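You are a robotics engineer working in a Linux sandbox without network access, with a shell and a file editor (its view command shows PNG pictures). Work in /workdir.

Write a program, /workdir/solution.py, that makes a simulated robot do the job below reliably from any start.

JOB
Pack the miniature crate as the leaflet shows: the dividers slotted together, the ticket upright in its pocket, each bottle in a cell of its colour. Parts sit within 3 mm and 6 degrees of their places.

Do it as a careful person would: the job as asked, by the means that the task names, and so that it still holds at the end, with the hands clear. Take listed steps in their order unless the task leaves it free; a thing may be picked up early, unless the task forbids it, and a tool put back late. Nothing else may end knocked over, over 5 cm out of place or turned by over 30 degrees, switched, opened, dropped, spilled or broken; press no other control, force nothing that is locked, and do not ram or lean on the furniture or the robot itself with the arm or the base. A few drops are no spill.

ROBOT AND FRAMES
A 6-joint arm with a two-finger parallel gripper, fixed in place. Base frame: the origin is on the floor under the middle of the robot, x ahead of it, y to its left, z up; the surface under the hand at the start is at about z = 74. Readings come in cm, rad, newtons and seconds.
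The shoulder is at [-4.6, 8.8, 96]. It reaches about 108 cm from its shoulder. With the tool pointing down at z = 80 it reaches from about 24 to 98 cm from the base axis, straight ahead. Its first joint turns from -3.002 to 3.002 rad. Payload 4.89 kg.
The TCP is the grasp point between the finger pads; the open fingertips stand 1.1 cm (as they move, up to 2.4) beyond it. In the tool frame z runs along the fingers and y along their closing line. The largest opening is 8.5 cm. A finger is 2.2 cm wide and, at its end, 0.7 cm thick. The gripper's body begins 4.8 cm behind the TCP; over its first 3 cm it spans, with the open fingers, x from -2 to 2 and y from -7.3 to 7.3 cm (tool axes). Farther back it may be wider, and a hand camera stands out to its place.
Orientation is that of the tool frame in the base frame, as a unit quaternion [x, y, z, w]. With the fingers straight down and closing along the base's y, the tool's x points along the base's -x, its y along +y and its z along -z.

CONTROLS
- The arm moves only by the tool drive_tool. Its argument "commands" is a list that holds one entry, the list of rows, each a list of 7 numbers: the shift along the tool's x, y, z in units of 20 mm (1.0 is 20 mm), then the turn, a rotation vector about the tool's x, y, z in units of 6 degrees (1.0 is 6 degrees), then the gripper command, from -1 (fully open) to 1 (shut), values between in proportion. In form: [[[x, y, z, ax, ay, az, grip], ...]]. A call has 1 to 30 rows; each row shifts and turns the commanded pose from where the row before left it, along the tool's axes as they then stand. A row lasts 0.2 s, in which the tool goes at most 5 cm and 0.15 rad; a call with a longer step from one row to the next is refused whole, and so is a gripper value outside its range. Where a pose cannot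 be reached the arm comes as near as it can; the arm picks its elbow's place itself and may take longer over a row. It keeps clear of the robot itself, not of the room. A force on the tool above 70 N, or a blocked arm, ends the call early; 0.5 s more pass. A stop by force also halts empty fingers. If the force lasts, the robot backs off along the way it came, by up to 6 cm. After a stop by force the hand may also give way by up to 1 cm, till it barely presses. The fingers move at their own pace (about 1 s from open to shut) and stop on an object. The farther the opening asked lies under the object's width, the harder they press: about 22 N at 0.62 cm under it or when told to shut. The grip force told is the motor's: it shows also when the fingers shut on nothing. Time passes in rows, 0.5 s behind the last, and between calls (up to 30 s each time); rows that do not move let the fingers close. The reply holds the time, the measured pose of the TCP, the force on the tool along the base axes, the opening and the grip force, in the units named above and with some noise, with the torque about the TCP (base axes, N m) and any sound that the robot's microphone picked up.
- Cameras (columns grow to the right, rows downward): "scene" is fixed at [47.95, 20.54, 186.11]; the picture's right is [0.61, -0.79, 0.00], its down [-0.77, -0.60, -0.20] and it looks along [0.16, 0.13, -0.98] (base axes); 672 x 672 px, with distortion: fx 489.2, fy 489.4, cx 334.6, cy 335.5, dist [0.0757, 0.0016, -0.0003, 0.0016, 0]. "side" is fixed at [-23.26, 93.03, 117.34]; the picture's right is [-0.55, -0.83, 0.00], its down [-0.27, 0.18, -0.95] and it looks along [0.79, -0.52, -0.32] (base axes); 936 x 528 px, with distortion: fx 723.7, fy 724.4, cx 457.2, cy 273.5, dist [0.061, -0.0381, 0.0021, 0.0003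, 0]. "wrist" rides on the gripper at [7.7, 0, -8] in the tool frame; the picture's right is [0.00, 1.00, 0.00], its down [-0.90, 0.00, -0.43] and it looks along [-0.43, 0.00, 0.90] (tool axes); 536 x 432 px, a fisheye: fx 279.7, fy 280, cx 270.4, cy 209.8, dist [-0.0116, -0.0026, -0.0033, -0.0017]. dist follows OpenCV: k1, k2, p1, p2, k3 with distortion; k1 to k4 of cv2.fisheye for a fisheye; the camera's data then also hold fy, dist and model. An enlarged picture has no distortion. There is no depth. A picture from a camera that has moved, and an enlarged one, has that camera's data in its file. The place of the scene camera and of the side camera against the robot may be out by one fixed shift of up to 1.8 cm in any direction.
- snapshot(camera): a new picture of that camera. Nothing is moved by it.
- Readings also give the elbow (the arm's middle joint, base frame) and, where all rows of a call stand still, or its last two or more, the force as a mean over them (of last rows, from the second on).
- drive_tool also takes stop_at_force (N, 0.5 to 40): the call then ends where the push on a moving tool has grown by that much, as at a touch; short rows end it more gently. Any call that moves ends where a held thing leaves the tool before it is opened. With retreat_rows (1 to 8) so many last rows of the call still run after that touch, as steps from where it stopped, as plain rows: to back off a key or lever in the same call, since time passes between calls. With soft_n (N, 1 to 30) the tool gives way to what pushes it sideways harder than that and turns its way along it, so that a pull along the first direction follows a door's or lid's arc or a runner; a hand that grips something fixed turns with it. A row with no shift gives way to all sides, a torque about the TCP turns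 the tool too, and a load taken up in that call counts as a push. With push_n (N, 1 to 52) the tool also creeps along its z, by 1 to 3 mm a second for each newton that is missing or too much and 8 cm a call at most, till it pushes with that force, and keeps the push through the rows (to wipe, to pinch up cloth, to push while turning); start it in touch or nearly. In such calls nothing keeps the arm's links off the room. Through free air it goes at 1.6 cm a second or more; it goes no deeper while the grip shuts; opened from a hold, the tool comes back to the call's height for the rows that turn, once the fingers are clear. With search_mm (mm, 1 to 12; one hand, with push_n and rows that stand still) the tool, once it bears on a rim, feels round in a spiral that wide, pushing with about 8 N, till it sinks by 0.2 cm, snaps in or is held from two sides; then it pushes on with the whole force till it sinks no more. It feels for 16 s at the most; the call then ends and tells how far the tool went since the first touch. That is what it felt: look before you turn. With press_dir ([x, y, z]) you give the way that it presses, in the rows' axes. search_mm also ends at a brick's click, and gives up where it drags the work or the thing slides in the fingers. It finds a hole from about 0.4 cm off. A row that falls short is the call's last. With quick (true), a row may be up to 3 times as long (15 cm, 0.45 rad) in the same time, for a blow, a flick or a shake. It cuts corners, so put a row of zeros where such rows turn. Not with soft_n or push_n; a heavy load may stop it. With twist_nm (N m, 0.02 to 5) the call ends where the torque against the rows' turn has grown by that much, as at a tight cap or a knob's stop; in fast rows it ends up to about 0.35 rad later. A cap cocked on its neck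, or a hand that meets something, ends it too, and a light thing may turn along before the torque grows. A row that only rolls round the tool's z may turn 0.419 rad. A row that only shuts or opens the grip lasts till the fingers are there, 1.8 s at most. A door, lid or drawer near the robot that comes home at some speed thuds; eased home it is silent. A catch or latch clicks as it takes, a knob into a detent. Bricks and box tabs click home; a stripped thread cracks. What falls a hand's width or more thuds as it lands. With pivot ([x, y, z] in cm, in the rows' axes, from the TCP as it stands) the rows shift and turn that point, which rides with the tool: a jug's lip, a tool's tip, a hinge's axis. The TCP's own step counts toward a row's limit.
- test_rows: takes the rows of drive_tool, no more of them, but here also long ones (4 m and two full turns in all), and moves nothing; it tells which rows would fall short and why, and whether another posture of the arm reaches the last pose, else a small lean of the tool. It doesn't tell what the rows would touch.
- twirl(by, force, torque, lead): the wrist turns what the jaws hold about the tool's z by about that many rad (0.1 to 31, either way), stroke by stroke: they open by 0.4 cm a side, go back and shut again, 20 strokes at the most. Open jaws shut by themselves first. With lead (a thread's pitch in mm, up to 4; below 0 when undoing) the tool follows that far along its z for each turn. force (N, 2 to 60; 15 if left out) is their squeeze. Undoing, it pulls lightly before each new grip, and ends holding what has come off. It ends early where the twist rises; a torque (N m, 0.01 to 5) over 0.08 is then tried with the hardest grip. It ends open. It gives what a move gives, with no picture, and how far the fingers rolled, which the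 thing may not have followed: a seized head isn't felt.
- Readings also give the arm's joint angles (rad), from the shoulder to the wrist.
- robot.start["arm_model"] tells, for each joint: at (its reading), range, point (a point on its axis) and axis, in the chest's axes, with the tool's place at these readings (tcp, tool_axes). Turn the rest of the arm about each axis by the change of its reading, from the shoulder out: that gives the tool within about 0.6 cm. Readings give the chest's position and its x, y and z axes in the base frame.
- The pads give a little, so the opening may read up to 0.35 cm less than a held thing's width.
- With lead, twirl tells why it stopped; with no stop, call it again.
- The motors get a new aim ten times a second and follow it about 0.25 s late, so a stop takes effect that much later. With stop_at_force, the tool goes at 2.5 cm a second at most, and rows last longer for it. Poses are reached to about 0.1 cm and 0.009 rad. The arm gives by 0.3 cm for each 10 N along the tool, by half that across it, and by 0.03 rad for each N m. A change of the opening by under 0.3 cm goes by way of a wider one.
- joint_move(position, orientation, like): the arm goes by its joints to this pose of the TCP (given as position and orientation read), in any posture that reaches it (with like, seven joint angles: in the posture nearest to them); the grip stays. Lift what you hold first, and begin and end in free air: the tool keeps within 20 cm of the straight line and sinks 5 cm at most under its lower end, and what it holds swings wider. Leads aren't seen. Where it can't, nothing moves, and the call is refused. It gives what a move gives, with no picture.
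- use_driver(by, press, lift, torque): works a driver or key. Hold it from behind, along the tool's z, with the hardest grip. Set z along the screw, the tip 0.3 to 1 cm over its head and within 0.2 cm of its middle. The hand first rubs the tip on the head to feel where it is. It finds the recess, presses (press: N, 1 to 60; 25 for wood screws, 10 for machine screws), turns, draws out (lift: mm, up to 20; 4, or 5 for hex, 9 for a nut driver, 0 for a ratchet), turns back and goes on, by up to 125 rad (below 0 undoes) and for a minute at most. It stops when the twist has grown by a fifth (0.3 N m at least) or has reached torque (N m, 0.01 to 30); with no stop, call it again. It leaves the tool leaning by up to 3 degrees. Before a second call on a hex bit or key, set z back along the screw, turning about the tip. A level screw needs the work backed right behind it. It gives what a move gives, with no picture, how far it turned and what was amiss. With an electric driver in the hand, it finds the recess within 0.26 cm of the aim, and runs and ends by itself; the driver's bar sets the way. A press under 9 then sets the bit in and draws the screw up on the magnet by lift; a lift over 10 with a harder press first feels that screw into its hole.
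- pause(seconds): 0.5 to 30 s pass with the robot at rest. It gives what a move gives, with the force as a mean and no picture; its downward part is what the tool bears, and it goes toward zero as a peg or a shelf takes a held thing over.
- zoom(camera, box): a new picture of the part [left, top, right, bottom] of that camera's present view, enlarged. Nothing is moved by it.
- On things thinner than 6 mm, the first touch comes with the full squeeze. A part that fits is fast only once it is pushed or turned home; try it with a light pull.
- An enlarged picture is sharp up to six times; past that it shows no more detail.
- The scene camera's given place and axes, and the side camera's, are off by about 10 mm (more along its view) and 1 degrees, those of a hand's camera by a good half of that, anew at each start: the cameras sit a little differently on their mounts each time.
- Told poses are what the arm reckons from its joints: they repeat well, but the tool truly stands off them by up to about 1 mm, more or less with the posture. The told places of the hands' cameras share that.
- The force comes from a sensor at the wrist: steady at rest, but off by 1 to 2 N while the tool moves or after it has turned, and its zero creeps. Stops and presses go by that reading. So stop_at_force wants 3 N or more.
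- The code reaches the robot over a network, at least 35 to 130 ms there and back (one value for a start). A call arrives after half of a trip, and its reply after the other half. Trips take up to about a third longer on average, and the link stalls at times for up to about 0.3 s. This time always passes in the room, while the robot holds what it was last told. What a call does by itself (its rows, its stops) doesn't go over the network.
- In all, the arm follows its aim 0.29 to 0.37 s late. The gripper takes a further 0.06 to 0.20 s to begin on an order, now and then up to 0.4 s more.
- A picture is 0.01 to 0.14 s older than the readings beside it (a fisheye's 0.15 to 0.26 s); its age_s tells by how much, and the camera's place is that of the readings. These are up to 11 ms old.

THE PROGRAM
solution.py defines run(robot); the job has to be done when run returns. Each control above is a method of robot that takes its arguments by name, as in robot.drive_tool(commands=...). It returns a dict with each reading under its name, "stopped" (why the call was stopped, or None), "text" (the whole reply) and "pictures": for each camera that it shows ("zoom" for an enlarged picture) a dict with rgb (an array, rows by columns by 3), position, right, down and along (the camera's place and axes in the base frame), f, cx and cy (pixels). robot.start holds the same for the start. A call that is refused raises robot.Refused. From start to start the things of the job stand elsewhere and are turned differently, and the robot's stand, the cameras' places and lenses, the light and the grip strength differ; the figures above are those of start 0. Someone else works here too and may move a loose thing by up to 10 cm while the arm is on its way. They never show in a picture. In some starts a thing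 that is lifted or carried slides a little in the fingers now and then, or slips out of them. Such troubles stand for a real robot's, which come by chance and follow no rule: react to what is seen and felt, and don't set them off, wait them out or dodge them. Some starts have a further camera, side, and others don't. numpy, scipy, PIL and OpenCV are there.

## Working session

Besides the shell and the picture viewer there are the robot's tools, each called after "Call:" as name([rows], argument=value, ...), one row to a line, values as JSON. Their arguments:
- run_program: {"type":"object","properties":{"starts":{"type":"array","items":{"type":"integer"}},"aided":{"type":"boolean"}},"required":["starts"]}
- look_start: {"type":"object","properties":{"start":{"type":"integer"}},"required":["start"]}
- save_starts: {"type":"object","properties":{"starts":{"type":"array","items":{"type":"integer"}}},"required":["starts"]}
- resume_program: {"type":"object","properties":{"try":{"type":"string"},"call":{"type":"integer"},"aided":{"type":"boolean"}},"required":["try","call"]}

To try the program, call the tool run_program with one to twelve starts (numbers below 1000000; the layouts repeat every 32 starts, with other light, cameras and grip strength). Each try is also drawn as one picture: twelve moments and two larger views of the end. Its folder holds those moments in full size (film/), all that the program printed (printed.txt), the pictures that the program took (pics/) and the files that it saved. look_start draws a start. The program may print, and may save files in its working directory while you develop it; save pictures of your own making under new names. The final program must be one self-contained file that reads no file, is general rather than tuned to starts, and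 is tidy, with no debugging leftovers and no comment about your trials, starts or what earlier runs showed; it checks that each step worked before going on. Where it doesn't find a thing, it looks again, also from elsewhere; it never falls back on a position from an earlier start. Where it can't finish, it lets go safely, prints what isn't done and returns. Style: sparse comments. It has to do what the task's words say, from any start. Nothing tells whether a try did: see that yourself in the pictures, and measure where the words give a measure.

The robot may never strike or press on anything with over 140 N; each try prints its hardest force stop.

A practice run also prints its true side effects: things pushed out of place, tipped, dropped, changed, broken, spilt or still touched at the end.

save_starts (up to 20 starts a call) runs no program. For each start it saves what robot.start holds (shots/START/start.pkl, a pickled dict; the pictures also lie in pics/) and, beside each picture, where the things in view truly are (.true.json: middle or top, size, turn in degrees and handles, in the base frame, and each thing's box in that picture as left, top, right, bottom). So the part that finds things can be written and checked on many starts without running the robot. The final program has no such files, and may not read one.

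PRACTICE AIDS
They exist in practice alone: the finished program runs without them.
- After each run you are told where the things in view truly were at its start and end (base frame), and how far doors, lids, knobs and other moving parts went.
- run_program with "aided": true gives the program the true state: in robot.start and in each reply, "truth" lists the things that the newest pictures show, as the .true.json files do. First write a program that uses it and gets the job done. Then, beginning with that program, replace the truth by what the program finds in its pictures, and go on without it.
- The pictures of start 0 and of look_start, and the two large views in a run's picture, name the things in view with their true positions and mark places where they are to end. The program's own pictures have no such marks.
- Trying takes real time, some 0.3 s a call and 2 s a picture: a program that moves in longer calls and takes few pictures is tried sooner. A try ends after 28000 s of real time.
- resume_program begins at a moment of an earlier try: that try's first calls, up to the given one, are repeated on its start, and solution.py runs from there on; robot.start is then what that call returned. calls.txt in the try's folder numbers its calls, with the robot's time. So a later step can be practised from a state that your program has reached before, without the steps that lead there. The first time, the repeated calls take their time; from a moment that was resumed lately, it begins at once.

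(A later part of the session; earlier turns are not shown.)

```bash
cd /workdir/dev; cat p3_vision.py
```

```text
# Seeing

# Mixes of red, green and blue (each over the table's) that are high on one material and zero on the table.
TINTS = {"dark": (-1 / 3, -1 / 3, -1 / 3), "wood": (1, -1, 0), "ticket": (-1.2, 2.2, -1), "gold": (0, 1, -1),
         "red": (1, -1, 0), "blue": (-0.5, -0.5, 1), "white": (-1, -1, 2)}
LEAST_STEP = {"dark": 0.15, "wood": 0.04, "ticket": 0.12, "gold": 0.1, "red": 0.1, "blue": 0.06, "white": 0.06}


def table_colour(view, centre, near, far):
    """The commonest bright colour of the table top in a ring round a point."""
    grid = np.mgrid[-far:far:1.0, -far:far:1.0, 0:1].reshape(3, -1).T
    points = at_height(centre, TABLE) + grid[(np.hypot(*grid.T[:2]) >= near) & (np.hypot(*grid.T[:2]) <= far)]
    smooth = cv2.GaussianBlur(view.rgb.astype(np.float32), (0, 0), 1.5)
    colours = sample(smooth, view.project(points[view.sees(points)])) + 1
    if len(colours) < 50:
        return None
    colours = colours[colours[:, 1] >= 0.5 * np.percentile(colours[:, 1], 80)]
    hue = np.log(colours[:, [0, 2]] / colours[:, 1:2])
    trials = hue[::len(hue) // 300 + 1]
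    alike = np.linalg.norm(hue[None] - trials[:, None], axis=2) < 0.02
    return np.median(colours[alike[alike.sum(1).argmax()]], axis=0)


class Picture(View):
    """A view whose colours are measured against the table's."""

    def __init__(self, picture, table, error):
        super().__init__(picture)
        self.pose = self.told.nudged(error)
        self.colour = cv2.GaussianBlur(self.rgb.astype(np.float32), (0, 0), 0.9) / np.float32(table)
        self.cache = {}

    def tint(self, name):
        if name not in self.cache:
            self.cache[name] = self.colour @ np.float32(TINTS[name])
        return self.cache[name]

    def mask(self, name):
        if "masks" not in self.cache:
            r, g, b = np.log(self.colour + 0.025).transpose(2, 0, 1)
            warm, cool, lit = r - g, b - g, self.colour.max(2) > 0.18
            glare = (self.rgb[..., 0] > 248) & (self.rgb[..., 1] > 225) & (cool < 0.02)
            glare |= cv2.morphologyEx(np.uint8(self.rgb.min(2) > 215) & np.uint8(self.rgb[..., :2].min(2) > 250),
                                      cv2.MORPH_OPEN, np.ones((5, 5))) > 0
            masks = {"dark": (g < -0.45) & (abs(warm + 0.05) < 0.15) & (cool > 0.08) & (cool < 0.42),
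                     "red": lit & (warm > 0.55) & (cool > -0.45),
                     "blue": lit & (cool > 0.45) & (warm < 0.1),
                     "white": (g > -0.45) & (cool > 0.045) & (cool < 0.3) & (abs(warm + 0.03) < 0.1),
                     "gold": lit & (cool < -0.45) & (warm < 0.05 - 0.36 * cool) & (warm > -0.12) | glare,
                     "ticket": lit & (cool < -0.35) & (warm < -0.22 * cool),
                     "wood": lit & (warm > 0.08) & (warm < 0.55) & (cool < -0.03) & (cool > -2.2 * warm),
                     "table": (g > -1.2) & (abs(warm) < 0.06) & (abs(cool) < 0.06)}
            self.cache["masks"] = {key: value.astype(np.float32) for key, value in masks.items()}
        return self.cache["masks"][name]

    def share(self, name, points):
        """How much of the given points shows that material."""
        values = sample(self.mask(name), self.project(points))
        return np.nan_to_num(values).mean(-1)

    def from_above(self, name, centre, z, half, cell):
        """A material's mask as a map of the plane at height z; the first index is x."""
        steps = np.arange(-half, half + 1e-6, cell)
        grid = np.stack(np.meshgrid(centre[0] + steps, centre[1] + steps, [z], indexing="ij"), -1)[:, :, 0]
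        return np.nan_to_num(sample(self.mask(name), self.project(grid))) * self.sees(grid), grid


def hull_order(view, points):
    rays = unit(points - view.pose.p)
    axis = unit(rays.mean(0))
    across = unit(np.cross(axis, view.pose.R[:, 0]))
    flat = np.c_[rays @ across, rays @ np.cross(axis, across)] / np.maximum(rays @ axis, 0.05)[:, None]
    return cv2.convexHull(np.float32(flat * 1000), returnPoints=False)[:, 0]


def outline(view, corners, spacing):
    """Points on a convex piece's silhouette, and the outward directions there."""
    ring = corners[hull_order(view, corners)]
    points, outward = [], []
    for a, b in zip(ring, np.roll(ring, -1, axis=0)):
        normal = unit(np.cross(b - a, a - view.pose.p))
        normal *= np.sign(normal @ (a - corners.mean(0)))
        count = int(np.linalg.norm(b - a) / spacing) + (3 if len(corners) < 20 else 1)
        points.append(a + np.outer((np.arange(count) + 1) / (count + 1), b - a))
        outward.append(np.tile(normal, (count, 1)))
    return np.concatenate(points), np.concatenate(outward)


def covered(view, points, corners, margin=0.0):
    """Which points lie, for this camera, within a convex piece's silhouette."""
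    ring = corners[hull_order(view, corners)] - view.pose.p
    normals = unit(np.cross(ring, np.roll(ring, -1, axis=0)))
    normals *= np.sign(normals @ ring.mean(0))[:, None]
    return ((points - view.pose.p) @ normals.T > -margin * np.linalg.norm(points - view.pose.p, axis=-1)[..., None]
            / np.linalg.norm(ring.mean(0))).all(-1)


def edge_planes(view, points, outward, tint, reach):
    """Seeks the material's edge across each outline point. Returns which were found, and for those
    the normals (camera axes) of the planes through the camera and the edge."""
    steps = np.linspace(-1, 1, 2 * int(np.clip(reach / 0.012, 12, 60)) + 1) * (reach + 0.06)
    line = points[:, None] + steps[None, :, None] * outward[:, None]
    profile = sample(view.tint(tint), view.project(line))
    profile[~view.sees(line)] = np.nan
    gap = max(1, int(round(0.05 / (steps[1] - steps[0]))))
    drop = np.nan_to_num(profile[:, :-2 * gap] - profile[:, 2 * gap:])
    if tint != "dark":
        drop *= profile[:, 2 * gap:] < 0.75 * profile[:, :-2 * gap]
    best = np.clip((drop * np.exp(-0.3 * (steps[gap:-gap] / reach) ** 2)).argmax(1), 1, drop.shape[1] - 2)
    before, peak, after = (drop[np.arange(len(drop)), best + k] for k in (-1, 0, 1))
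    shift = np.clip(0.5 * (before - after) / np.minimum(before - 2 * peak + after, -1e-6), -1, 1)
    edge = points + outward * (steps[best + gap] + shift * (steps[1] - steps[0]))[:, None]
    ray = unit(edge - view.pose.p)
    normal = unit(outward - ray * (outward * ray).sum(1)[:, None])
    found = peak > LEAST_STEP[tint] * 0.6
    return found, normal[found] @ view.pose.R


def settle(residuals, x, sigma, scale):
    """Robust Gauss-Newton; sigma is the prior spread of x about zero, and zero holds a value fixed."""
    free = np.flatnonzero(sigma)
    x = x.copy()
    for _ in range(6):
        r = residuals(x)
        J = np.stack([(residuals(x + 1e-4 * np.eye(len(x))[i]) - r) / 1e-4 for i in free], 1)
        weight = 1 / (1 + (r / scale) ** 2) ** 2 / 0.05 ** 2
        prior = 1 / sigma[free] ** 2
        x[free] -= np.linalg.solve(J.T @ (J * weight[:, None]) + np.diag(prior), J.T @ (weight * r) + prior * x[free])
    return x


class Fit:
    """Moves a model until its outline lies on the edges in the views. With camera_sigma, the
    views' common mounting error is found as well."""

    def __init__(self, views, pieces, pose, sigma, reaches, keep=None, camera_sigma=np.zeros(6), error=None):
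        x = np.r_[np.zeros(6), np.zeros(6) if error is None else error]
        sigma = np.r_[sigma, camera_sigma].astype(float)
        eye = (lambda view, x: view.pose) if error is None else (lambda view, x: view.told.nudged(x[6:]))
        self.support, self.marks = 0.0, []
        for reach in reaches:
            marks, tried, now = [], 0, pose.nudged(x[:6])
            for view in views:
                view = copy.copy(view)
                view.pose = eye(view, x)
                for corners, tint in pieces:
                    points, outward = outline(view, now(corners), 0.35)
                    use = view.sees(points, 4) & (keep(view, now, points, tint) if keep else True)
                    if use.any():
                        found, normals = edge_planes(view, points[use], outward[use], tint, reach)
                        marks.append((view, now.inverse()(points[use][found]), normals))
                        tried += use.sum()
            if sum(len(mark[1]) for mark in marks) < 6:
                self.support = 0.0
                break

            def residuals(x):
                model = pose.nudged(x[:6])
                return np.concatenate([((eye(view, x).inverse() * model)(points) * normals).sum(1)
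                                       for view, points, normals in marks])

            x = settle(residuals, x, sigma, max(0.06, reach / 2))
            close = abs(residuals(x)) < 0.07
            self.support = close.sum() / tried
            self.marks = np.concatenate([mark[1] for mark in marks])[close]
            #D
            self.debug = (marks, residuals(x))
            #E
        self.pose, self.shift, self.error = pose.nudged(x[:6]), x[:6], x[6:]


def find_crate(view, centre, half):
    """The dark rectangle of the crate's size with the table all round it, or None."""
    cell = 0.5
    dark, grid = view.from_above("dark", centre, TABLE + RIM - 1, half, cell)
    table, _ = view.from_above("table", centre, TABLE + RIM - 1, half, cell)
    x, y = np.mgrid[-34:35, -34:35] * cell
    best = (0.62, None)
    for yaw in np.arange(0, np.pi, np.pi / 30):
        u, v = x * np.cos(yaw) + y * np.sin(yaw), y * np.cos(yaw) - x * np.sin(yaw)
        beyond = np.maximum(abs(u) - CRATE_HALF[0], abs(v) - CRATE_HALF[1])
        inside, ring = np.float32(beyond < -0.3), np.float32((beyond > 0.8) & (beyond < 3.5))
        blur = lambda image, kernel: cv2.filter2D(np.float32(image), -1, kernel / kernel.sum(), borderType=0)
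        score = blur(dark, inside) ** 2 * (1 - blur(dark, ring)) * np.minimum(1, 0.4 + 1.2 * blur(table, ring))
        i = np.unravel_index(score.argmax(), score.shape)
        if score[i] > best[0]:
            best = (score[i], standing(*grid[i][:2], TABLE, yaw))
    return best[1]


def crate_edges(view, crate, points, tint):
    """The rim's edges against the table, away from the pocket on either side."""
    x, y, z = crate.inverse()(points).T
    eye = crate.inverse()(view.pose.p)
    clear = np.where(abs(x) > CRATE_HALF[0] - 0.01, CRATE_HALF[0] - eye[0] * np.sign(x), CRATE_HALF[1] - eye[1] * np.sign(y))
    return (z > RIM - 0.01) & (clear > 1.0) & ((abs(x) > 4.2) | (clear > 5.0))


def read_leaflet(view, crate):
    """The colours of the leaflet's view from above, as rows from the back, or None."""
    count, _, stats, centres = cv2.connectedComponentsWithStats(np.uint8(view.mask("gold")))
    centres = centres[1:][stats[1:, 4] >= 8]
    if not 12 <= len(centres) <= 400:
        return None
    cells = np.array([(c, r) for r in range(3) for c in range(4)], float)
    angle = np.arange(16) * np.pi / 8
    rings = cells[:, None] + 0.345 * np.c_[np.cos(angle), np.sin(angle)]
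    best = (0.8, None)
    for corner in centres:
        near = centres[np.argsort(np.linalg.norm(centres - corner, axis=1))[1:6]] - corner
        for right, down in itertools.permutations(near, 2):
            if right[0] * down[1] - right[1] * down[0] < 0.6 * np.linalg.norm(right) * np.linalg.norm(down):
                continue
            guess = corner + cells @ [right, down]
            gaps = np.linalg.norm(guess[:, None] - centres, axis=2)
            if gaps.min(1).max() > 0.6 * np.linalg.norm(right) or len(set(gaps.argmin(1))) < 12:
                continue
            dots = centres[gaps.argmin(1)]
            H = cv2.findHomography(cells, dots)[0]
            if H is None:
                continue
            warp = lambda p: cv2.perspectiveTransform(p.reshape(-1, 1, 2), H).reshape(p.shape)
            spots = view.on_plane(dots, TABLE + 4)
            upright = flat_distance(spots[:4].mean(0), crate.p) > flat_distance(spots[8:].mean(0), crate.p)
            if not upright or abs(warp(cells) - dots).max() > 0.1 * np.linalg.norm(right):
                continue
            shares = np.nan_to_num([sample(view.mask(colour), warp(rings)).mean(1) for colour in COLOURS])
            if shares.max(0).mean() > best[0] and shares.max(0).min() > 0.55:
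                best = (shares.max(0).mean(), [COLOURS[i] for i in shares.argmax(0)])
    return best[1]


def colourful_patch(view):
    """The box round the places where red, blue, gold and paper lie close together: the leaflet's drawings."""
    size = int(view.f[0] * 0.16) | 1
    near = [cv2.blur(view.mask(name), (size, size)) > least for name, least in (("red", 0.002), ("white", 0.25))]
    near.append(cv2.blur(view.mask("table"), (size, size)) < 0.3)
    count, _, stats, _ = cv2.connectedComponentsWithStats(cv2.dilate(np.uint8(np.all(near, 0)), np.ones((size, size))))
    return [(x, y, x + w, y + h) for x, y, w, h, _ in sorted(stats[1:], key=lambda s: -s[4])[:3]]


def silhouette(view, pieces, shrink=1):
    image = np.zeros((view.rgb.shape[0] // shrink, view.rgb.shape[1] // shrink), np.uint8)
    for corners in pieces:
        pixels = np.clip((view.project(corners) + 0.5) / shrink - 0.5, -4000, 4000)
        cv2.fillConvexPoly(image, cv2.convexHull(np.int32(pixels * 8)), 1, shift=3)
    return image


def in_slot(rack, index):
    plate, y = RACK_SLOTS[index]
    return rack * Pose([0, y, RACK_FLOOR + plate.height])


def find_wood(view, crate):
    """The middle of the largest patch of wood on the table, or None."""
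    wood, grid = view.from_above("wood", crate.p, TABLE + 3, 70, 0.5)
    score = cv2.blur(np.float32(wood), (41, 41))
    i = np.unravel_index(score.argmax(), score.shape)
    near = (np.linalg.norm(grid - grid[i], axis=-1) < 16) & (wood > 0.5)
    return grid[near].mean(0) if score[i] > 0.25 else None


def find_rack(view, centre):
    """The pose at which the filled rack best covers the wood in the picture, or None."""
    size = (view.rgb.shape[1] // 3, view.rgb.shape[0] // 3)
    small = lambda name: cv2.resize(view.mask(name), size, interpolation=cv2.INTER_AREA)
    gain = np.maximum(small("wood"), small("ticket")) - small("table")
    yellow = small("ticket")
    parts = [in_slot(Pose(np.zeros(3)), i)(plate.corners) for i, (plate, _) in enumerate(RACK_SLOTS)] + [RACK]

    def score(x):
        rack = standing(x[0], x[1], TABLE, x[2])
        whole = silhouette(view, [rack(part) for part in parts], 3)
        return (gain * whole).sum() + 2 * (yellow * silhouette(view, [rack(parts[0])], 3)).sum(), whole.sum()

    def climb(x, steps):
        top = score(x)[0]
        for step in steps:
            moves = np.r_[np.eye(3), -np.eye(3)] * [step, step, step / 10]
            for _ in range(12):
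                value, there = max(((score(x + move)[0], x + move) for move in moves), key=lambda t: t[0])
                if value <= top:
                    break
                top, x = value, there
        return top, x

    tops = sorted((climb(np.r_[centre[:2], yaw], (2.0, 1.0)) for yaw in np.arange(12) * np.pi / 6), key=lambda t: -t[0])
    top, x = max((climb(x, (1.0, 0.5, 0.25, 0.12, 0.06)) for _, x in tops[:3]), key=lambda t: t[0])
    #D
    dbg('rack score', top / max(1, score(x)[1]), np.round(x, 2), np.degrees(x[2]))
    #E
    return standing(x[0], x[1], TABLE, x[2]) if top > 0.7 * max(1, score(x)[1]) else None


class Bottle:
    def __init__(self, colour, pose, score=0.0):
        self.colour, self.pose, self.score = colour, pose, score

    @property
    def upright(self):
        return self.pose.R[2, 2] > 0.9

    @property
    def middle(self):
        return self.pose([0, 0, BOTTLE_H / 2])

    @property
    def pieces(self):
        return [(CAP, "gold"), (BODY, self.colour)]


def lying(cap, yaw):
    """The pose of a bottle on its side, from the middle of its cap and the way that it points."""
    foot = at_height(cap, TABLE + BOTTLE_R) - heading(yaw) * (CAP_FOOT + BOTTLE_H) / 2
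    return Pose(foot, rot(yaw * UP) @ rot([0, np.pi / 2, 0]))


def judge_bottle(view, pose):
    """How well a bottle at this pose explains the picture, and its colour."""
    body = pose(lathe([(z, 1.4) for z in (1.5, 3, 4.5, 5.5, 6.2)], 10))
    cap = pose(lathe([(z, 0.6) for z in (8.2, 8.8, 9.4)], 6))
    body = body[~covered(view, body, pose(CAP), 0.15)]
    if len(body) < 5 or not view.sees(cap).all():
        return 0.0, None
    shares = [view.share(colour, body) for colour in COLOURS]
    colour = COLOURS[int(np.argmax(shares))]
    points, outward = outline(view, pose(BODY[::2]), 0.7)
    spill = view.share(colour, points + 0.7 * outward)
    points, outward = outline(view, pose(CAP[::2]), 0.7)
    spill = max(spill, view.share("gold", points + 0.5 * outward))
    return max(shares) * view.share("gold", cap) * (1 - 0.8 * spill), colour


def find_bottles(view, crate):
    """All bottles on the table in a picture, standing or lying, found from their gold caps."""
    _, _, stats, centres = cv2.connectedComponentsWithStats(np.uint8(view.mask("gold")))
    bottles = []
    for area, centre in zip(stats[1:, 4], centres[1:]):
        if area < 8 or view.rays(centre)[0, 2] > -0.25:
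            continue
        foot = at_height(view.on_plane(centre, TABLE + (CAP_FOOT + BOTTLE_H) / 2)[0], TABLE)
        expected = cv2.contourArea(cv2.convexHull(np.float32(view.project(foot + CAP))))
        if not 0.25 < area / max(expected, 1) < 1.7:
            continue
        trials = [Pose(foot)]
        if judge_bottle(view, trials[0])[0] < 0.75:
            cap = view.on_plane(centre, TABLE + BOTTLE_R)[0]
            trials += [lying(cap, yaw) for yaw in np.arange(36) * np.pi / 18]
        (score, colour), pose = max(((judge_bottle(view, pose), pose) for pose in trials), key=lambda t: t[0][0])
        bottle = Bottle(colour, pose, score)
        if score > 0.42 and (abs(crate.inverse()(bottle.middle)[:2]) > CRATE_HALF).any():
            bottles.append(bottle)
    return bottles
```

```bash
cd /workdir/dev; cat p4_job.py; cat tools.py; cat build.py; cat t2.py; ls /workdir /workdir/runs /workdir/runs/007_start1
```

```text
class Job:
    def __init__(self, robot):
        self.robot = robot
        self.arm = Arm(robot)
        self.kin = self.arm.kin
        self.plain = {name: View(picture) for name, picture in robot.start["pictures"].items()}
        self.mount = self.arm.pose.inverse() * self.plain["wrist"].told
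        self.error = {name: np.zeros(6) for name in self.plain}
        self.table = {}
        self.crate = None

    # Looking

    def camera(self, name):
        view = self.plain[name]
        if name == "wrist":
            view.told = self.arm.pose * self.mount
        return view.corrected(self.error[name])

    def look(self, name="wrist", points=None, box=None):
        """A picture, enlarged to the given points or box if there are any."""
        if points is not None:
            pixels = self.camera(name).project(points)
            box = np.r_[pixels.min(0) - 6, pixels.max(0) + 6]
        if box is None:
            reply = self.robot.snapshot(camera=name)
            picture = reply["pictures"][name]
        else:
            size = np.array(self.plain[name].rgb.shape[1::-1])
            half = np.maximum((np.array(box[2:]) - box[:2]) / 2, size[0] / 12)
            middle = np.clip((np.array(box[2:]) + box[:2]) / 2, 20, size - 20)
            box = np.r_[np.maximum(middle - half, 0), np.minimum(middle + half, size)]
            reply = self.robot.zoom(camera=name, box=[int(v) for v in box])
            picture = reply["pictures"]["zoom"]
        if name not in self.table:
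            self.table[name] = table_colour(View(picture), self.crate.p, 13, 30)
        #D
        self.log_picture(name, reply, picture)
        #E
        return Picture(picture, self.table[name], self.error[name])

    #D
    def log_picture(self, name, reply, picture):
        import pickle
        self.count = getattr(self, 'count', 0) + 1
        self.truth = reply.get('truth')
        meta = dict(name=name, pic={k: v for k, v in picture.items()}, table=self.table[name], error=self.error[name].copy(),
                    tool=(self.arm.pose.p, self.arm.pose.R), width=self.arm.width, truth=self.truth, tag=getattr(self, 'tag', ''),
                    crate=None if self.crate is None else (self.crate.p, self.crate.R))
        meta['pic']['rgb'] = None
        meta['sum'] = int(picture['rgb'].astype(np.int64).sum())
        pickle.dump(meta, open('meta_%03d.pkl' % self.count, 'wb'))
        dbg('  pic', self.count, name, meta['tag'], 't', reply.get('clock'))

    def log_truth(self, word, near):
        things = self.truth.get('things') if isinstance(self.truth, dict) else self.truth
        for t in things or []:
            if word in t['name'] and np.linalg.norm(np.array(t['centre']) - near) < 3:
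                dbg('    truth', t['name'], t['centre'], 'off', np.round(np.array(t['centre']) - near, 2), 'yaw', t['yaw'], 'tilt', t['tilt'], t['size'])
    #E

    def travel(self, goal, height, **options):
        """Up to a height, across, and down to the goal."""
        here = self.arm.aim
        legs = [here.at(height)] if here.p[2] < height - 0.5 else []
        if goal.p[2] < height - 0.5:
            legs.append(goal.at(height))
        return self.arm.move(*legs, goal, **options)

    def eye_at(self, eye, yaw, lean=0.0):
        R = tool(yaw, lean)
        return Pose(eye - R @ HAND_CAMERA, R)

    def locate_crate(self):
        picture = self.robot.start["pictures"]["scene"]
        self.table["scene"] = table_colour(View(picture), self.arm.pose.p, 0, 45)
        view = Picture(picture, self.table["scene"], np.zeros(6))
        crate = find_crate(view, [40, 0], 110)
        if crate.R[:, 1] @ crate.p < 0:
            crate = crate * standing(0, 0, 0, np.pi)
        self.crate = crate
        self.table["scene"] = table_colour(view, crate.p, 13, 30)
        self.first_scene = Picture(picture, self.table["scene"], np.zeros(6))

    def calibrate(self):
        back = self.crate.yaw + np.pi / 2
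        self.travel(self.eye_at(self.crate([0, -3, 32]), back), 95, rest=1)
        view = self.look()
        crate = find_crate(view, self.crate.p, 25)
        crate = standing(*crate.p, self.crate.yaw + wrap(crate.yaw - self.crate.yaw, np.pi))
        flat = np.array([3, 3, 0, 0, 0, 0.2])
        crate = Fit([view], [(CRATE, "dark")], crate, flat, (1.5, 0.8, 0.5), crate_edges).pose
        views = []
        for turn, rise in ((0, 27), (0, 15.5), (1, 17), (-1, 17)):
            yaw = crate.yaw + np.pi / 2 + turn * np.pi / 2
            eye = crate([0, 0, RIM + rise]) - heading(yaw) * (CRATE_HALF[1 - abs(turn)] - 2.8)
            self.arm.move(self.eye_at(eye, yaw), rest=1)
            views.append(self.look(points=crate(CRATE[1::2] * [1.2, 1.25, 1])))
            fit = Fit(views, [(CRATE, "dark")], crate, flat, (1.5, 0.8, 0.4, 0.2, 0.12), crate_edges,
                      np.array([0.5, 0.5, 1.0, 0.01, 0.01, 0.01]), self.error["wrist"])
            crate, self.error["wrist"] = fit.pose, fit.error
            dbg('calib', np.round(crate.p, 3), np.degrees(crate.yaw), np.round(fit.error, 4), fit.support, np.median(abs(fit.debug[1])))
        self.crate = crate

    def read_plan(self):
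        self.arm.move(self.eye_at(self.crate([0, -8, 26]), self.crate.yaw + np.pi / 2, 0.6), rest=1)
        self.tag = 'leaflet'
        view = self.look()
        for patch in colourful_patch(view):
            self.plan = read_leaflet(self.look(box=patch), self.crate)
            dbg('plan', patch, self.plan)
            if self.plan:
                return
        self.plan = 'red blue white red blue white red blue white red blue white'.split()

    def locate_rack(self):
        centre = find_wood(self.first_scene, self.crate)
        yaw = bearing(centre - self.kin.foot)
        for back, lean in ((8, 0), (14, 0.15), (20, 0.35), (26, 0.55)):
            goal = self.eye_at(at_height(centre, TABLE + 30) - heading(yaw) * back, yaw, lean)
            if self.kin.reaches(goal, spare=2):
                break
        self.arm.move(goal, rest=1)
        self.tag = 'rack'
        view = self.look(points=at_height(centre, TABLE) + lathe([(0, 16), (7, 16)]))
        self.rack = find_rack(view, centre)

    def plate_grip(self, plate, lean, flip):
        """The tool's pose in the plate's frame."""
        R = tool(np.pi * flip, lean)
        depth = (2.0 if plate is TICKET else 2.3) - 1.3 * abs(lean)
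        along = np.sign(R[0, 2])
        x = along * (depth * np.tan(abs(lean)) + 1.1 / np.cos(lean) - 1.1 * np.cos(lean)) / 2
        if plate is TICKET:
            x = 1.55 * R[0, 0]
        return Pose(np.array([x, 0, -depth]) - 2.4 * R[:, 2], R)

    def plate_options(self, plate, source, targets):
        for lean in -np.radians(np.arange(0, 51, 5)):
            options = []
            for flip, target in itertools.product((0, 1), targets):
                grip = self.plate_grip(plate, lean, flip)
                a, b = source * grip, target * grip
                if self.kin.reaches(a, a.shifted(8 * UP), b, b.shifted(8 * UP), spare=1.5):
                    options.append((abs(self.kin.solve(a)[1] - self.kin.solve(b)[1]) + 0.2 * abs(self.kin.solve(a)[1]), grip, target))
            if options:
                dbg('lean', np.degrees(lean))
                return min(options, key=lambda t: t[0])[1:]
        raise Trouble("out of reach")

    def put_plate(self, index, seat):
        plate = RACK_SLOTS[index][0]
        arm = self.arm
        source = in_slot(self.rack, index)
        targets = [seat] if plate is TICKET else [seat, seat * standing(0, 0, 0, np.pi)]
        grip, target = self.plate_options(plate, source, targets)
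        arm.grip = -0.2
        self.travel((source * grip).shifted(7 * UP), 89, rest=1)
        self.tag = plate.name + ' hover'
        view = self.look(points=source(plate.corners * [1.15, 10, 1]))
        fit = Fit([view], plate.pieces, source, np.array([1.0, 0.6, 0.03, 0.02, 0, 0.04]), (1.0, 0.8, 0.6, 0.3, 0.15))
        source = fit.pose
        dbg('plate', plate.name, np.round(fit.shift, 3), fit.support, np.round(source.p, 2), np.degrees(source.yaw))
        self.log_truth(plate.name, source([0, 0, -plate.height / 2]))
        source = standing(*source.p, source.yaw)
        grasp = source * grip
        arm.grip = 1 - 2 * 2.0 / FULL_OPEN
        arm.move(grasp.shifted(3.2 * UP))
        arm.move(grasp, step=0.5, stop_at_force=6)
        arm.fingers(0)
        held = arm.pose.inverse() * source
        self.tag = plate.name + ' gripped'
        self.look(box=[170, 0, 370, 330])
        self.log_truth(plate.name, source([0, 0, -plate.height / 2]))
        arm.move(grasp.shifted(2.5 * UP), step=1.0)
        above = target.shifted((plate.height + 0.8) * UP) * held.inverse()
        self.travel(above, max(above.p[2], grasp.p[2] + 7.5), rest=1)
        self.tag = plate.name + ' above'
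        self.look(box=[170, 0, 370, 330])
        self.log_truth(plate.name, (arm.pose * held)([0, 0, -plate.height / 2]))
        self.look("scene", points=(arm.pose * held)(plate.corners * [1.4, 30, 1.3]))
        arm.move(target.shifted(-0.05 * UP) * held.inverse(), step=0.4, stop_at_force=8)
        dbg('gap', (arm.pose * held).p - target.p)
        arm.fingers(1.6)
        arm.move(arm.aim.shifted(7 * UP), rest=1)
        self.tag = plate.name + ' placed'
        self.look(points=self.crate(CRATE * [1.1, 1.2, 1.3]))
        self.log_truth(plate.name, target([0, 0, -plate.height / 2]))

    def bottle_grip(self, lean):
        R = tool(0, lean)
        return Pose(np.array([0, 0, BOTTLE_H - 1.1]) - 1.4 * R[:, 2], R)

    def put_bottle(self, bottle, cell):
        arm = self.arm
        out = bearing(bottle.pose.p - self.kin.foot)
        back = self.crate.yaw + np.pi / 2
        for lean in -np.radians(np.arange(0, 56, 5)):
            grip = self.bottle_grip(lean)
            yaw = out if lean == 0 else out + np.pi - 0.4
            a = standing(*bottle.pose.p, yaw) * grip
            if self.kin.reaches(a, a.shifted(11 * UP), spare=1.0):
                break
        dbg('bottle', bottle.colour, np.round(bottle.pose.p, 1), 'lean', np.degrees(lean))
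        arm.grip = -0.3
        self.travel(a.shifted(7 * UP), 92, rest=1)
        self.tag = 'bottle hover'
        view = self.look(points=bottle.pose.p + lathe([(0, 5), (10, 5)]))
        near = [b for b in find_bottles(view, self.crate) if b.colour == bottle.colour]
        if not near:
            dbg('NOT FOUND')
            near = [b for b in find_bottles(self.look(), self.crate) if b.colour == bottle.colour]
            if not near:
                return
        bottle = min(near, key=lambda b: flat_distance(b.middle, bottle.middle))
        fit = Fit([view], bottle.pieces, bottle.pose, np.array([1, 1, 0, 0, 0, 0]), (0.6, 0.3, 0.15),
                  lambda view, pose, points, tint: (tint == "gold") | ~covered(view, points, pose(CAP), 0.1))
        dbg('fit', bottle.score, np.round(fit.shift, 2), fit.support)
        self.log_truth(bottle.colour, fit.pose([0, 0, 4.9]))
        source = standing(*fit.pose.p, yaw)
        grasp = source * grip
        arm.grip = 1 - 2 * 3.8 / FULL_OPEN
        arm.move(grasp.shifted(3 * UP))
        arm.move(grasp, step=0.5, stop_at_force=6)
        arm.fingers(0)
        held = arm.pose.inverse() * source
        self.tag = 'bottle gripped'
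        self.look(points=source(np.r_[BODY, CAP] * [1.3, 1.3, 1.05]))
        target = standing(*cell, back if lean == 0 else back + np.pi - 0.7)
        above = target.shifted(10.3 * UP) * held.inverse()
        self.travel(above, above.p[2] + 0.6, rest=1)
        self.tag = 'bottle above'
        self.look(points=(arm.pose * held)(np.r_[BODY, CAP] * [1.3, 1.3, 1.05]))
        self.log_truth(bottle.colour, (arm.pose * held)([0, 0, 4.9]))
        arm.move(target.shifted(7.0 * UP) * held.inverse(), step=1.5)
        arm.move(target.shifted(-0.05 * UP) * held.inverse(), step=0.5, stop_at_force=6)
        dbg('gap', (arm.pose * held).p - target.p)
        arm.fingers(2.9)
        arm.move(arm.aim.shifted(8 * UP), rest=1)
        self.tag = 'bottle placed'
        self.look(points=self.crate(CRATE * [1.1, 1.2, 1.8]))
        self.log_truth(bottle.colour, target([0, 0, 4.9]))

    def run(self):
        self.locate_crate()
        rough = self.crate
        self.calibrate()
        self.read_plan()
        self.locate_rack()
        crate = self.crate
        top = FLOOR + LONG.height
        self.put_plate(4, crate * standing(0, PITCH / 2, top, 0))
        self.put_plate(5, crate * standing(0, -PITCH / 2, top, 0))
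        for index, x in ((3, 0), (2, PITCH), (1, -PITCH)):
            self.put_plate(index, crate * standing(x, 0, top, np.pi / 2))
        self.put_plate(0, crate * standing(0, POCKET_Y, POCKET_FLOOR + TICKET.height, 0))
        self.arm.move(Pose([30, 30, 100], tool(0.8)))
        self.tag = 'survey'
        bottles = find_bottles(self.look("scene", points=rough(box((-25, 55), (-22, 32), (0, 10)))), rough)
        dbg('bottles', len(bottles))
        for b in bottles:
            b.pose = b.pose.shifted(crate.p - rough.p)
        for i, colour in enumerate(self.plan):
            cell = crate([(i % 4 - 1.5) * PITCH, (1 - i // 4) * PITCH, FLOOR])
            mine = [b for b in bottles if b.colour == colour]
            if mine:
                bottle = min(mine, key=lambda b: flat_distance(b.middle, self.kin.foot))
                bottles.remove(bottle)
                self.put_bottle(bottle, cell)


def run(robot):
    Job(robot).run()
import pickle,glob,json,os,time,sys
for f in ('p1_base','p2_shapes','p3_vision'): exec(open(f'/workdir/dev/{f}.py').read())
_idx={}
def rundir(n):
    return glob.glob(f'/workdir/runs/{int(n):03d}_*')[0]
def meta(run,n):
    d=rundir(run); f=glob.glob(f'{d}/**/meta_{n:03d}.pkl',recursive=True)[0]
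    return pickle.load(open(f,'rb'))
def metas(run):
    return [(int(f[-7:-4]),pickle.load(open(f,'rb'))) for f in sorted(glob.glob(f'{rundir(run)}/**/meta_*.pkl',recursive=True))]
def pic(run,n,error=None):
    d=rundir(run); m=meta(run,n)
    if d not in _idx:
        c=f'/workdir/v/idx_{os.path.basename(d)}.pkl'
        if not os.path.exists(c):
            pickle.dump({int(cv2.imread(f).astype(np.int64).sum()):f for f in glob.glob(d+'/pics/*.png')},open(c,'wb'))
        _idx[d]=pickle.load(open(c,'rb'))
    p=dict(m['pic']); p['rgb']=cv2.imread(_idx[d][m['sum']])[...,::-1].copy()
    v=Picture(p,m['table'],m['error'] if error is None else error); v.meta=m; v.tool=Pose(*m['tool']); v.crate=Pose(*m['crate']) if m['crate'] else None
    return v
def maskim(v):
    im=np.zeros_like(v.rgb)+60
    for k,c in dict(table=(120,120,100),dark=(0,0,0),wood=(150,80,30),white=(255,255,255),red=(255,0,0),blue=(0,60,255),gold=(255,170,0),ticket=(150,255,0)).items(): im[v.mask(k)>0]=c
    return im
def sheet(ims,name,cols=4,size=440):
    out=[]
    for im in ims:
        s=size/max(im.shape[:2]); im=cv2.resize(im,None,fx=s,fy=s,interpolation=cv2.INTER_AREA)
        c=np.zeros((size,size,3),np.uint8); c[:im.shape[0],:im.shape[1]]=im[:size,:size]; out.append(c)
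    while len(out)%cols: out.append(out[0]*0)
    cv2.imwrite(f'/workdir/v/{name}.png',np.vstack([np.hstack(out[i:i+cols]) for i in range(0,len(out),cols)])[...,::-1])
def draw(v,pts,im=None,col=(0,255,255),r=1):
    im=v.rgb.copy() if im is None else im
    for u in v.project(pts): cv2.circle(im,(int(round(u[0]*8)),int(round(u[1]*8))),r*8,col,-1,cv2.LINE_AA,3)
    return im
def label(im,t):
    im=im.copy(); cv2.putText(im,str(t),(6,24),0,0.7,(255,0,255),2); return im
import sys,re
src=''.join(open(f'/workdir/dev/{f}.py').read() for f in ('p1_base','p2_shapes','p3_vision','p4_job'))
if 'final' in sys.argv:
    src=re.sub(r'(?ms)^ *#D\n.*?^ *#E\n','',src)
    src=re.sub(r'(?m)^ *(dbg\(|self\.tag = |self\.log_truth\().*\n','',src)
    src=re.sub(r'\n{4,}','\n\n\n',src)
    src=re.sub(r'\n\n\n(    +\S)',r'\n\n\1',src)
open('/workdir/solution.py','w').write(src)
compile(src,'solution.py','exec')
print(len(src.splitlines()),'lines')
import pickle,json,time
for f in ('p1_base','p2_shapes','p3_vision'): exec(open(f+'.py').read())
for i in range(16):
    s=pickle.load(open(f'../shots/{i}/start.pkl','rb')); t=time.time()
    pic=s['pictures']['scene']; tc=table_colour(View(pic),s['position'],0,45)
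    v=Picture(pic,tc,np.zeros(6)); c=find_crate(v,[40,0],110)
    if c is None: print(i,'NO CRATE'); continue
    tc2=table_colour(v,c.p,13,30); v=Picture(pic,tc2,np.zeros(6))
    t1=time.time(); w=find_wood(v,c); r=find_rack(v,w); t2=time.time(); B=find_bottles(v,c); t3=time.time()
    th={}
    for cam in ['scene','wrist','side']:
        for q in json.load(open(f'../shots/{i}/pics/000_{cam}.true.json'))['things']: th[(q['name'],tuple(q['centre']))]=q
    tb=[q for q in th.values() if 'mini' in q['name']]
    e=[min((flat_distance(b.middle,q['centre']) for b in B if b.colour in q['name']),default=99) for q in tb]
    tp=[q for q in th.values() if 'mini' not in q['name']]
    print(i,np.round(tc-tc2),np.round(c.p[:2],1),round(np.degrees(c.yaw)-180),'rack true',np.round(np.mean([q['centre'][:2] for q in tp],0),1),tp[0]['yaw'],'n',len(B),[sum(b.colour==k for b in B) for k in COLOURS],'lying',sum(not b.upright for b in B),'maxerr',round(max(e),1),'minscore',round(min(b.score for b in B),2),'far',round(max(flat_distance(b.middle,[6,0]) for b in B)),'gap',round(min(flat_distance(a.middle,b.middle) for a,b in itertools.combinations(B,2)),1),colourful_patch(v)[:1] and list(map(int,colourful_patch(v)[0])),np.round([t1-t,t2-t1,t3-t2],1))
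/workdir:
dev
pics
runs
shots
solution.py
start0
v

/workdir/runs:
002_start0
003_start0
004_start0
005_start0
006_start0
007_start1

/workdir/runs/007_start1:
calls.txt
film
film.png
meta_001.pkl
meta_002.pkl
meta_003.pkl
meta_004.pkl
meta_005.pkl
meta_006.pkl
meta_007.pkl
meta_008.pkl
meta_009.pkl
meta_010.pkl
meta_011.pkl
meta_012.pkl
meta_013.pkl
meta_014.pkl
meta_015.pkl
meta_016.pkl
meta_017.pkl
meta_018.pkl
meta_019.pkl
meta_020.pkl
meta_021.pkl
meta_022.pkl
meta_023.pkl
meta_024.pkl
meta_025.pkl
meta_026.pkl
meta_027.pkl
meta_028.pkl
meta_029.pkl
meta_030.pkl
meta_031.pkl
meta_032.pkl
meta_033.pkl
meta_034.pkl
meta_035.pkl
meta_036.pkl
meta_037.pkl
meta_038.pkl
meta_039.pkl
meta_040.pkl
meta_041.pkl
meta_042.pkl
meta_043.pkl
meta_044.pkl
meta_045.pkl
meta_046.pkl
meta_047.pkl
meta_048.pkl
meta_049.pkl
meta_050.pkl
meta_051.pkl
meta_052.pkl
meta_053.pkl
meta_054.pkl
meta_055.pkl
meta_056.pkl
meta_057.pkl
meta_058.pkl
meta_059.pkl
meta_060.pkl
meta_061.pkl
meta_062.pkl
meta_063.pkl
meta_064.pkl
meta_065.pkl
meta_066.pkl
meta_067.pkl
meta_068.pkl
meta_069.pkl
meta_070.pkl
meta_071.pkl
meta_072.pkl
meta_073.pkl
meta_074.pkl
meta_075.pkl
meta_076.pkl
meta_077.pkl
meta_078.pkl
meta_079.pkl
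meta_080.pkl
meta_081.pkl
meta_082.pkl
meta_083.pkl
meta_084.pkl
meta_085.pkl
meta_086.pkl
meta_087.pkl
pics
printed.txt
solution.py
```

```bash
cd /workdir/runs/007_start1; cut -c1-230 printed.txt | sed -n 1,130p
```

```text
move [47.99 57.14 98.  ] miss [-0.01 -0.   -0.06] [ 0.002  0.001 -0.003] F [ 0.5 -0.3  0.9] w 8.53 0.0 t 3.5   
  pic 1 wrist  t None
move [47.85 57.77 98.35] miss [-0.   -0.02  0.01] [ 0.004 -0.     0.001] F [ 0.2 -0.5  0.1] w 8.53 0.0 t 4.9   
  pic 2 wrist  t None
calib [44.66  55.052 74.   ] -44.79316200363225 [-0.0105  0.0882 -0.6472  0.0062  0.0031  0.0015] 0.75 0.006457170859270889
move [47.34 57.76 86.85] miss [-0.05  0.04 -0.02] [ 0.004 -0.     0.001] F [ 0.3 -0.1  0.9] w 8.53 0.0 t 6.9   
  pic 3 wrist  t None
calib [44.642 54.956 74.   ] -44.61089990863232 [-0.0022  0.0569 -0.6382  0.0081  0.0021 -0.0018] 0.875 0.007513205238205201
move [43.39 56.19 88.35] miss [-0.05 -0.   -0.08] [ 0.003  0.003 -0.002] F [-0.3 -1.4  0.5] w 8.53 0.0 t 10.8   
  pic 4 wrist  t None
calib [44.264 55.42  74.   ] -44.55079669849348 [ 0.5792  0.1291 -0.5993  0.0089  0.003  -0.0027] 0.9130434782608695 0.007981626857478608
move [45.52 54.19 88.35] miss [ 0.03  0.   -0.07] [ 0.003  0.001 -0.002] F [ 0.   1.1 -0.1] w 8.53 0.0 t 17.2   
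  pic 5 wrist  t None
calib [44.283 55.447 74.   ] -45.370860730724516 [ 0.6437  0.1474 -0.5916  0.0088 -0.0034  0.0104] 0.9364161849710982 0.007821804512497366
move [46.33 57.46 97.75] miss [ 0.04  0.01 -0.06] [0.003 0.002 0.002] F [ 0.  -0.7  0.5] w 8.53 0.0 t 21.3   
  pic 6 wrist leaflet t None
  pic 7 wrist leaflet t None
plan (np.int32(121), np.int32(139), np.int32(412), np.int32(315)) None
move [32.43 75.56 96.  ] miss [ 0.07  0.02 -0.08] [-0.001  0.002  0.002] F [ 0.2 -1.1  0.9] w 8.53 0.1 t 24.1   
  pic 8 wrist rack t None
rack score 0.945906781277245 [32.28 76.59  5.78] 331.0886198107486
lean -0.0
move [35.18 81.84 87.7 ] miss [ 0.06  0.03 -0.1 ] [-0.    -0.002  0.001] F [ 0.5 -1.4  0.5] w 5.13 0.0 t 28.2   
  pic 9 wrist long divider hover t None
plate long divider [-0.117  0.062 -0.014  0.007  0.    -0.005] 0.8133333333333334 [35.11 81.95 80.59] -29.198524861199473
    truth long divider [35.0, 82.0, 77.6] off [-0.12  0.03  0.01] yaw -29.0 tilt 0 [16.8, 0.3, 6.0]
move [35.11 81.95 83.89] miss [ 0.06  0.08 -0.01] [-0.001 -0.002  0.004] F [-0.1 -0.8  1.4] w 2.05 0.0 t 29.8   
move [35.11 81.95 80.69] miss [ 0.05  0.06 -0.09] [-0.001 -0.002  0.004] F [ 0.  -0.7 -0.1] w 2.05 0.1 t 32.4  {'stop_at_force': 6} 
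fingers 0 -> 0.32 28.7 F [-0.3 -1.1  0.2] t 33.7  mean force: [-0.17, -1.11, 0.1]
  pic 10 wrist long divider gripped t None
    truth long divider [35.0, 82.0, 77.6] off [-0.11  0.05  0.01] yaw -29.0 tilt 0 [16.8, 0.3, 6.0]
move [35.11 81.95 83.19] miss [ 0.04  0.04 -0.06] [-0.001 -0.002  0.004] F [ 0.4  0.  -0.8] w 0.27 28.5 t 35.5   
move [45.79 56.91 87.22] miss [-0.03 -0.01 -0.13] [ 0.001 -0.003 -0.002] F [ 0.4 -0.7 -0.1] w 0.27 27.5 t 38.9   
  pic 11 wrist long divider above t None
    truth long divider [45.7, 57.0, 84.1] off [-0.01  0.12  0.03] yaw -45.0 tilt 0 [16.8, 0.3, 6.0]
  pic 12 scene long divider above t None
move [45.79 56.91 80.37] miss [-0.    0.02 -0.01] [-0.     0.    -0.002] F [-0.6  0.6  2.9] w 0.27 27.9 t 43.9  {'stop_at_force': 8} 
gap [-0.00187395  0.01920451 -0.063927  ]
fingers 1.6 -> 1.59 0.0 F [-0.6  0.3 -0.6] t 45.2  mean force: [-0.57, 0.34, 0.56]
move [45.79 56.91 87.37] miss [ 0.01  0.02 -0.11] [-0.     0.     0.005] F [-0.3  0.4 -0.9] w 1.59 0.1 t 46.5   
  pic 13 wrist long divider placed t None
    truth long divider [45.7, 57.0, 77.4] off [-0.04  0.11  0.  ] yaw -45.0 tilt 0 [16.8, 0.3, 6.0]
lean -29.999999999999996
move [37.62 85.07 88.06] miss [ 0.05  0.03 -0.08] [-0.     0.001 -0.002] F [1.6 2.8 0.2] w 5.08 0.1 t 52.8   
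  pic 14 wrist long divider hover t None
plate long divider [-0.128  0.077 -0.008 -0.01   0.    -0.005] 0.7933333333333333 [37.04 85.47 80.59] -29.170433732349725
    truth long divider [37.0, 85.5, 77.6] off [-0.03  0.05  0.01] yaw -29.0 tilt 0 [16.8, 0.3, 6.0]
move [37.54 85.19 84.25] miss [ 0.06  0.05 -0.05] [-0.005  0.     0.003] F [ 1.5  2.7 -0.7] w 2.0 0.0 t 54.5   
move [37.54 85.19 81.05] miss [ 0.05  0.03 -0.09] [-0.004  0.002  0.003] F [-0.1 -0.1  0.3] w 2.0 0.1 t 57.0  {'stop_at_force': 6} 
fingers 0 -> 0.27 28.3 F [-0.3 -0.3  0.3] t 58.3  mean force: [-0.23, -0.23, 0.05]
  pic 15 wrist long divider gripped t None
    truth long divider [37.0, 85.5, 77.6] off [-0.04  0.03  0.01] yaw -29.0 tilt 0 [16.8, 0.3, 6.0]
move [37.54 85.19 83.55] miss [ 0.07 -0.   -0.09] [-0.002 -0.     0.001] F [ 0.1  0.  -0.5] w 0.27 28.5 t 60.2   
move [43.28 53.6  87.58] miss [-0.02  0.02 -0.07] [ 0.002  0.001 -0.   ] F [-0.4  0.1 -0.1] w 0.27 28.1 t 63.7   
  pic 16 wrist long divider above t None
    truth long divider [42.7, 54.1, 84.2] off [-0.1   0.08  0.07] yaw -45.0 tilt 0 [16.8, 0.3, 6.0]
  pic 17 scene long divider above t None
move [43.28 53.6  80.73] miss [-0.03  0.04  0.03] [-0.    -0.    -0.001] F [-0.3  0.2  4.3] w 0.27 28.0 t 68.7  {'stop_at_force': 8} 
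gap [-0.02848076  0.03992942 -0.01802316]
fingers 1.6 -> 1.59 0.0 F [ 0.  -0.4  0.4] t 70.0  mean force: [-0.15, -0.22, 1.35]
move [43.28 53.6  87.73] miss [-0.05  0.05 -0.11] [-0.    -0.    -0.001] F [ 0.1  0.  -0.7] w 1.59 0.0 t 71.3   
  pic 18 wrist long divider placed t None
    truth long divider [42.7, 54.1, 77.4] off [-0.12  0.09  0.  ] yaw -45.0 tilt 0 [16.8, 0.3, 6.0]
lean -0.0
move [37.88 66.92 89.  ] miss [-0.01  0.04 -0.11] [-0.001  0.002  0.003] F [-0.7 -1.  -0.1] w 5.08 0.0 t 75.4   
move [33.25 78.34 87.7 ] miss [ 0.03  0.06 -0.09] [-0.002  0.     0.001] F [-1.4 -2.7  0.7] w 5.08 0.1 t 79.1   
  pic 19 wrist short divider hover t None
plate short divider [-0.106  0.087 -0.013  0.02   0.    -0.007] 0.9285714285714286 [33.2  78.47 80.59] -29.33468876724132
    truth short divider [33.1, 78.5, 77.6] off [-0.12 -0.02  0.01] yaw -29.0 tilt 0 [12.7, 0.3, 6.0]
move [33.2  78.47 83.89] miss [ 0.02  0.07 -0.06] [-0.001 -0.002  0.004] F [-1.6 -2.9  0.6] w 2.0 0.0 t 80.8   
move [33.2  78.47 80.69] miss [ 0.    0.11 -0.12] [-0.002 -0.001  0.004] F [ 0.1  0.4 -0.6] w 2.0 0.0 t 83.3  {'stop_at_force': 6} 
fingers 0 -> 0.32 27.7 F [-0.7 -0.7 -0.2] t 84.8  mean force: [-0.08, -0.14, -0.37]
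  pic 20 wrist short divider gripped t None
    truth short divider [33.1, 78.6, 77.6] off [-0.1   0.13  0.01] yaw -29.0 tilt 0 [12.7, 0.3, 6.0]
move [33.2  78.47 83.19] miss [ 0.    0.09 -0.06] [-0.001 -0.002  0.004] F [ 0.2  0.2 -0.8] w 0.27 28.1 t 86.7   
move [44.37 55.43 87.18] miss [-0.15  0.01 -0.1 ] [ 0.001 -0.001  0.004] F [ 0.6  1.  -0.2] w 0.27 27.7 t 91.5   
  pic 21 wrist short divider above t None
    truth short divider [44.2, 55.5, 84.1] off [0.07 0.04 0.  ] yaw -136.0 tilt 0 [12.7, 0.3, 6.0]
  pic 22 scene short divider above t None
move [44.37 55.43 80.33] miss [-0.14  0.09  0.03] [-0.     0.001  0.004] F [-0.5  0.   3.3] w 0.27 27.4 t 96.4  {'stop_at_force': 8} 
gap [-0.14168835  0.09257154 -0.02320827]
fingers 1.6 -> 1.59 0.1 F [ 0.   0.3 -0.7] t 98.0  mean force: [0.14, 0.42, -0.49]
move [44.37 55.43 87.33] miss [-0.12  0.05 -0.08] [ 0.001 -0.001  0.004] F [-0.1  0.3 -0.8] w 1.59 0.1 t 99.3   
  pic 23 wrist short divider placed t None
    truth short divider [44.2, 55.5, 77.4] off [-0.08  0.05  0.  ] yaw -136.0 tilt 0 [12.7, 0.3, 6.0]
lean -0.0
move [31.31 74.84 87.7 ] miss [-0.08  0.12 -0.08] [-0.001  0.004  0.005] F [-0.6 -1.  -0.1] w 5.08 0.0 t 104.0   
  pic 24 wrist short divider hover t None
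plate short divider [-0.164  0.162 -0.01   0.024  0.    -0.01 ] 0.8253968253968254 [31.25 75.06 80.59] -29.496277471022314
    truth short divider [31.2, 75.1, 77.6] off [-0.08 -0.02  0.01] yaw -29.0 tilt 0 [12.7, 0.3, 6.0]
move [31.25 75.06 83.89] miss [-0.08  0.15 -0.13] [0.002 0.001 0.003] F [-0.1 -0.8 -0.4] w 2.0 0.0 t 105.2   
move [31.25 75.06 80.69] miss [-0.07  0.15 -0.05] [ 0.004 -0.001  0.003] F [ 0.2 -0.1  0.3] w 2.0 0.1 t 107.8  {'stop_at_force': 6} 
fingers 0 -> 0.27 27.6 F [-0.6 -1.2  0.1] t 109.3  mean force: [-0.11, -0.67, 0.0]
  pic 25 wrist short divider gripped t None
    truth short divider [31.2, 75.1, 77.6] off [-0.05  0.04  0.01] yaw -29.0 tilt 0 [12.7, 0.3, 6.0]
move [31.25 75.06 83.19] miss [-0.05  0.14 -0.05] [ 0.004 -0.001  0.003] F [ 0.1 -0.2 -0.8] w 0.27 27.8 t 111.2   
move [47.31 52.58 87.25] miss [-0.14  0.04 -0.09] [-0.     0.001  0.003] F [0.2 1.2 0. ] w 0.27 27.6 t 115.9   
  pic 26 wrist short divider above t None
    truth short divider [47.1, 52.6, 84.1] off [ 0.08  0.03 -0.01] yaw -136.0 tilt 0 [12.7, 0.3, 6.0]
  pic 27 scene short divider above t None
move [47.31 52.58 80.4 ] miss [-0.11  0.04 -0.  ] [-0.001  0.003  0.003] F [-0.4  0.2  3.1] w 0.27 27.6 t 120.9  {'stop_at_force': 8} 
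gap [-0.11090659  0.04188674 -0.04967622]
fingers 1.6 -> 1.59 0.1 F [-0.1 -0.3  0.1] t 122.7  mean force: [-0.19, -0.06, 0.62]
move [47.31 52.58 87.4 ] miss [-0.14  0.05 -0.07] [ 0.001 -0.001  0.003] F [-0.1  0.2 -0.2] w 1.59 0.0 t 124.0   
  pic 28 wrist short divider placed t None
    truth short divider [47.1, 52.6, 77.4] off [-0.06  0.07  0.  ] yaw -136.0 tilt 0 [12.7, 0.3, 6.0]
lean -0.0
move [29.38 71.34 87.7 ] miss [-0.06  0.14 -0.1 ] [-0.001  0.004  0.009] F [0.6 1.2 0. ] w 5.08 0.0 t 127.9   
  pic 29 wrist short divider hover t None
plate short divider [-0.081  0.25  -0.013 -0.009  0.    -0.015] 0.9206349206349206 [29.43 71.6  80.59] -29.760689511217286
    truth short divider [29.3, 71.7, 77.6] off [-0.12  0.13  0.01] yaw -29.0 tilt 0 [12.7, 0.3, 6.0]
move [29.43 71.6  83.89] miss [-0.06  0.13 -0.15] [-0.001  0.004  0.001] F [ 0.8  1.3 -0.4] w 2.0 0.0 t 129.6   
move [29.43 71.6  80.69] miss [-0.06  0.11 -0.12] [-0.001  0.004  0.001] F [-0.4 -0.1  0.2] w 2.0 0.1 t 132.1  {'stop_at_force': 6} 
fingers 0 -> 0.27 28.0 F [-0.5 -0.8  0.2] t 133.7  mean force: [-0.41, -0.42, 0.28]
  pic 30 wrist short divider gripped t None
    truth short divider [29.3, 71.7, 77.6] off [-0.13  0.1   0.01] yaw -30.0 tilt 0 [12.7, 0.3, 6.0]
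move [29.43 71.6  83.19] miss [ 0.01  0.11 -0.08] [-0.001  0.004  0.001] F [ 0.  -0.3  0. ] w 0.27 27.5 t 135.6   
move [41.28 58.33 87.19] miss [-0.15  0.06 -0.12] [-0.001  0.002  0.005] F [-1.3 -1.5 -0.1] w 0.27 27.8 t 139.5   
  pic 31 wrist short divider above t None
    truth short divider [41.1, 58.4, 84.1] off [-0.14 -0.03  0.02] yaw 44.0 tilt 0 [12.7, 0.3, 6.0]
  pic 32 scene short divider above t None
move [41.28 58.33 80.34] miss [-0.07  0.08  0.06] [-0.002 -0.002  0.005] F [ 0.2 -0.9  3.9] w 0.27 27.5 t 144.5  {'stop_at_force': 8} 
gap [-0.07426531  0.08282928  0.00725431]
fingers 1.6 -> 1.59 0.1 F [0.9 0.3 0.2] t 146.2  mean force: [0.79, 0.23, 0.17]
move [41.28 58.33 87.34] miss [-0.13  0.03 -0.17] [-0.002 -0.002  0.005] F [ 0.  -0.2  0. ] w 1.59 0.0 t 147.5   
  pic 33 wrist short divider placed t None
    truth short divider [41.2, 58.4, 77.4] off [-0.2   0.04  0.  ] yaw 44.0 tilt 0 [12.7, 0.3, 6.0]
lean -0.0
move [26.09 68.59 88.6 ] miss [-0.1   0.17 -0.14] [-0.001  0.004  0.005] F [ 0.4  1.3 -0.3] w 5.08 0.1 t 151.2   
  pic 34 wrist ticket hover t None
```

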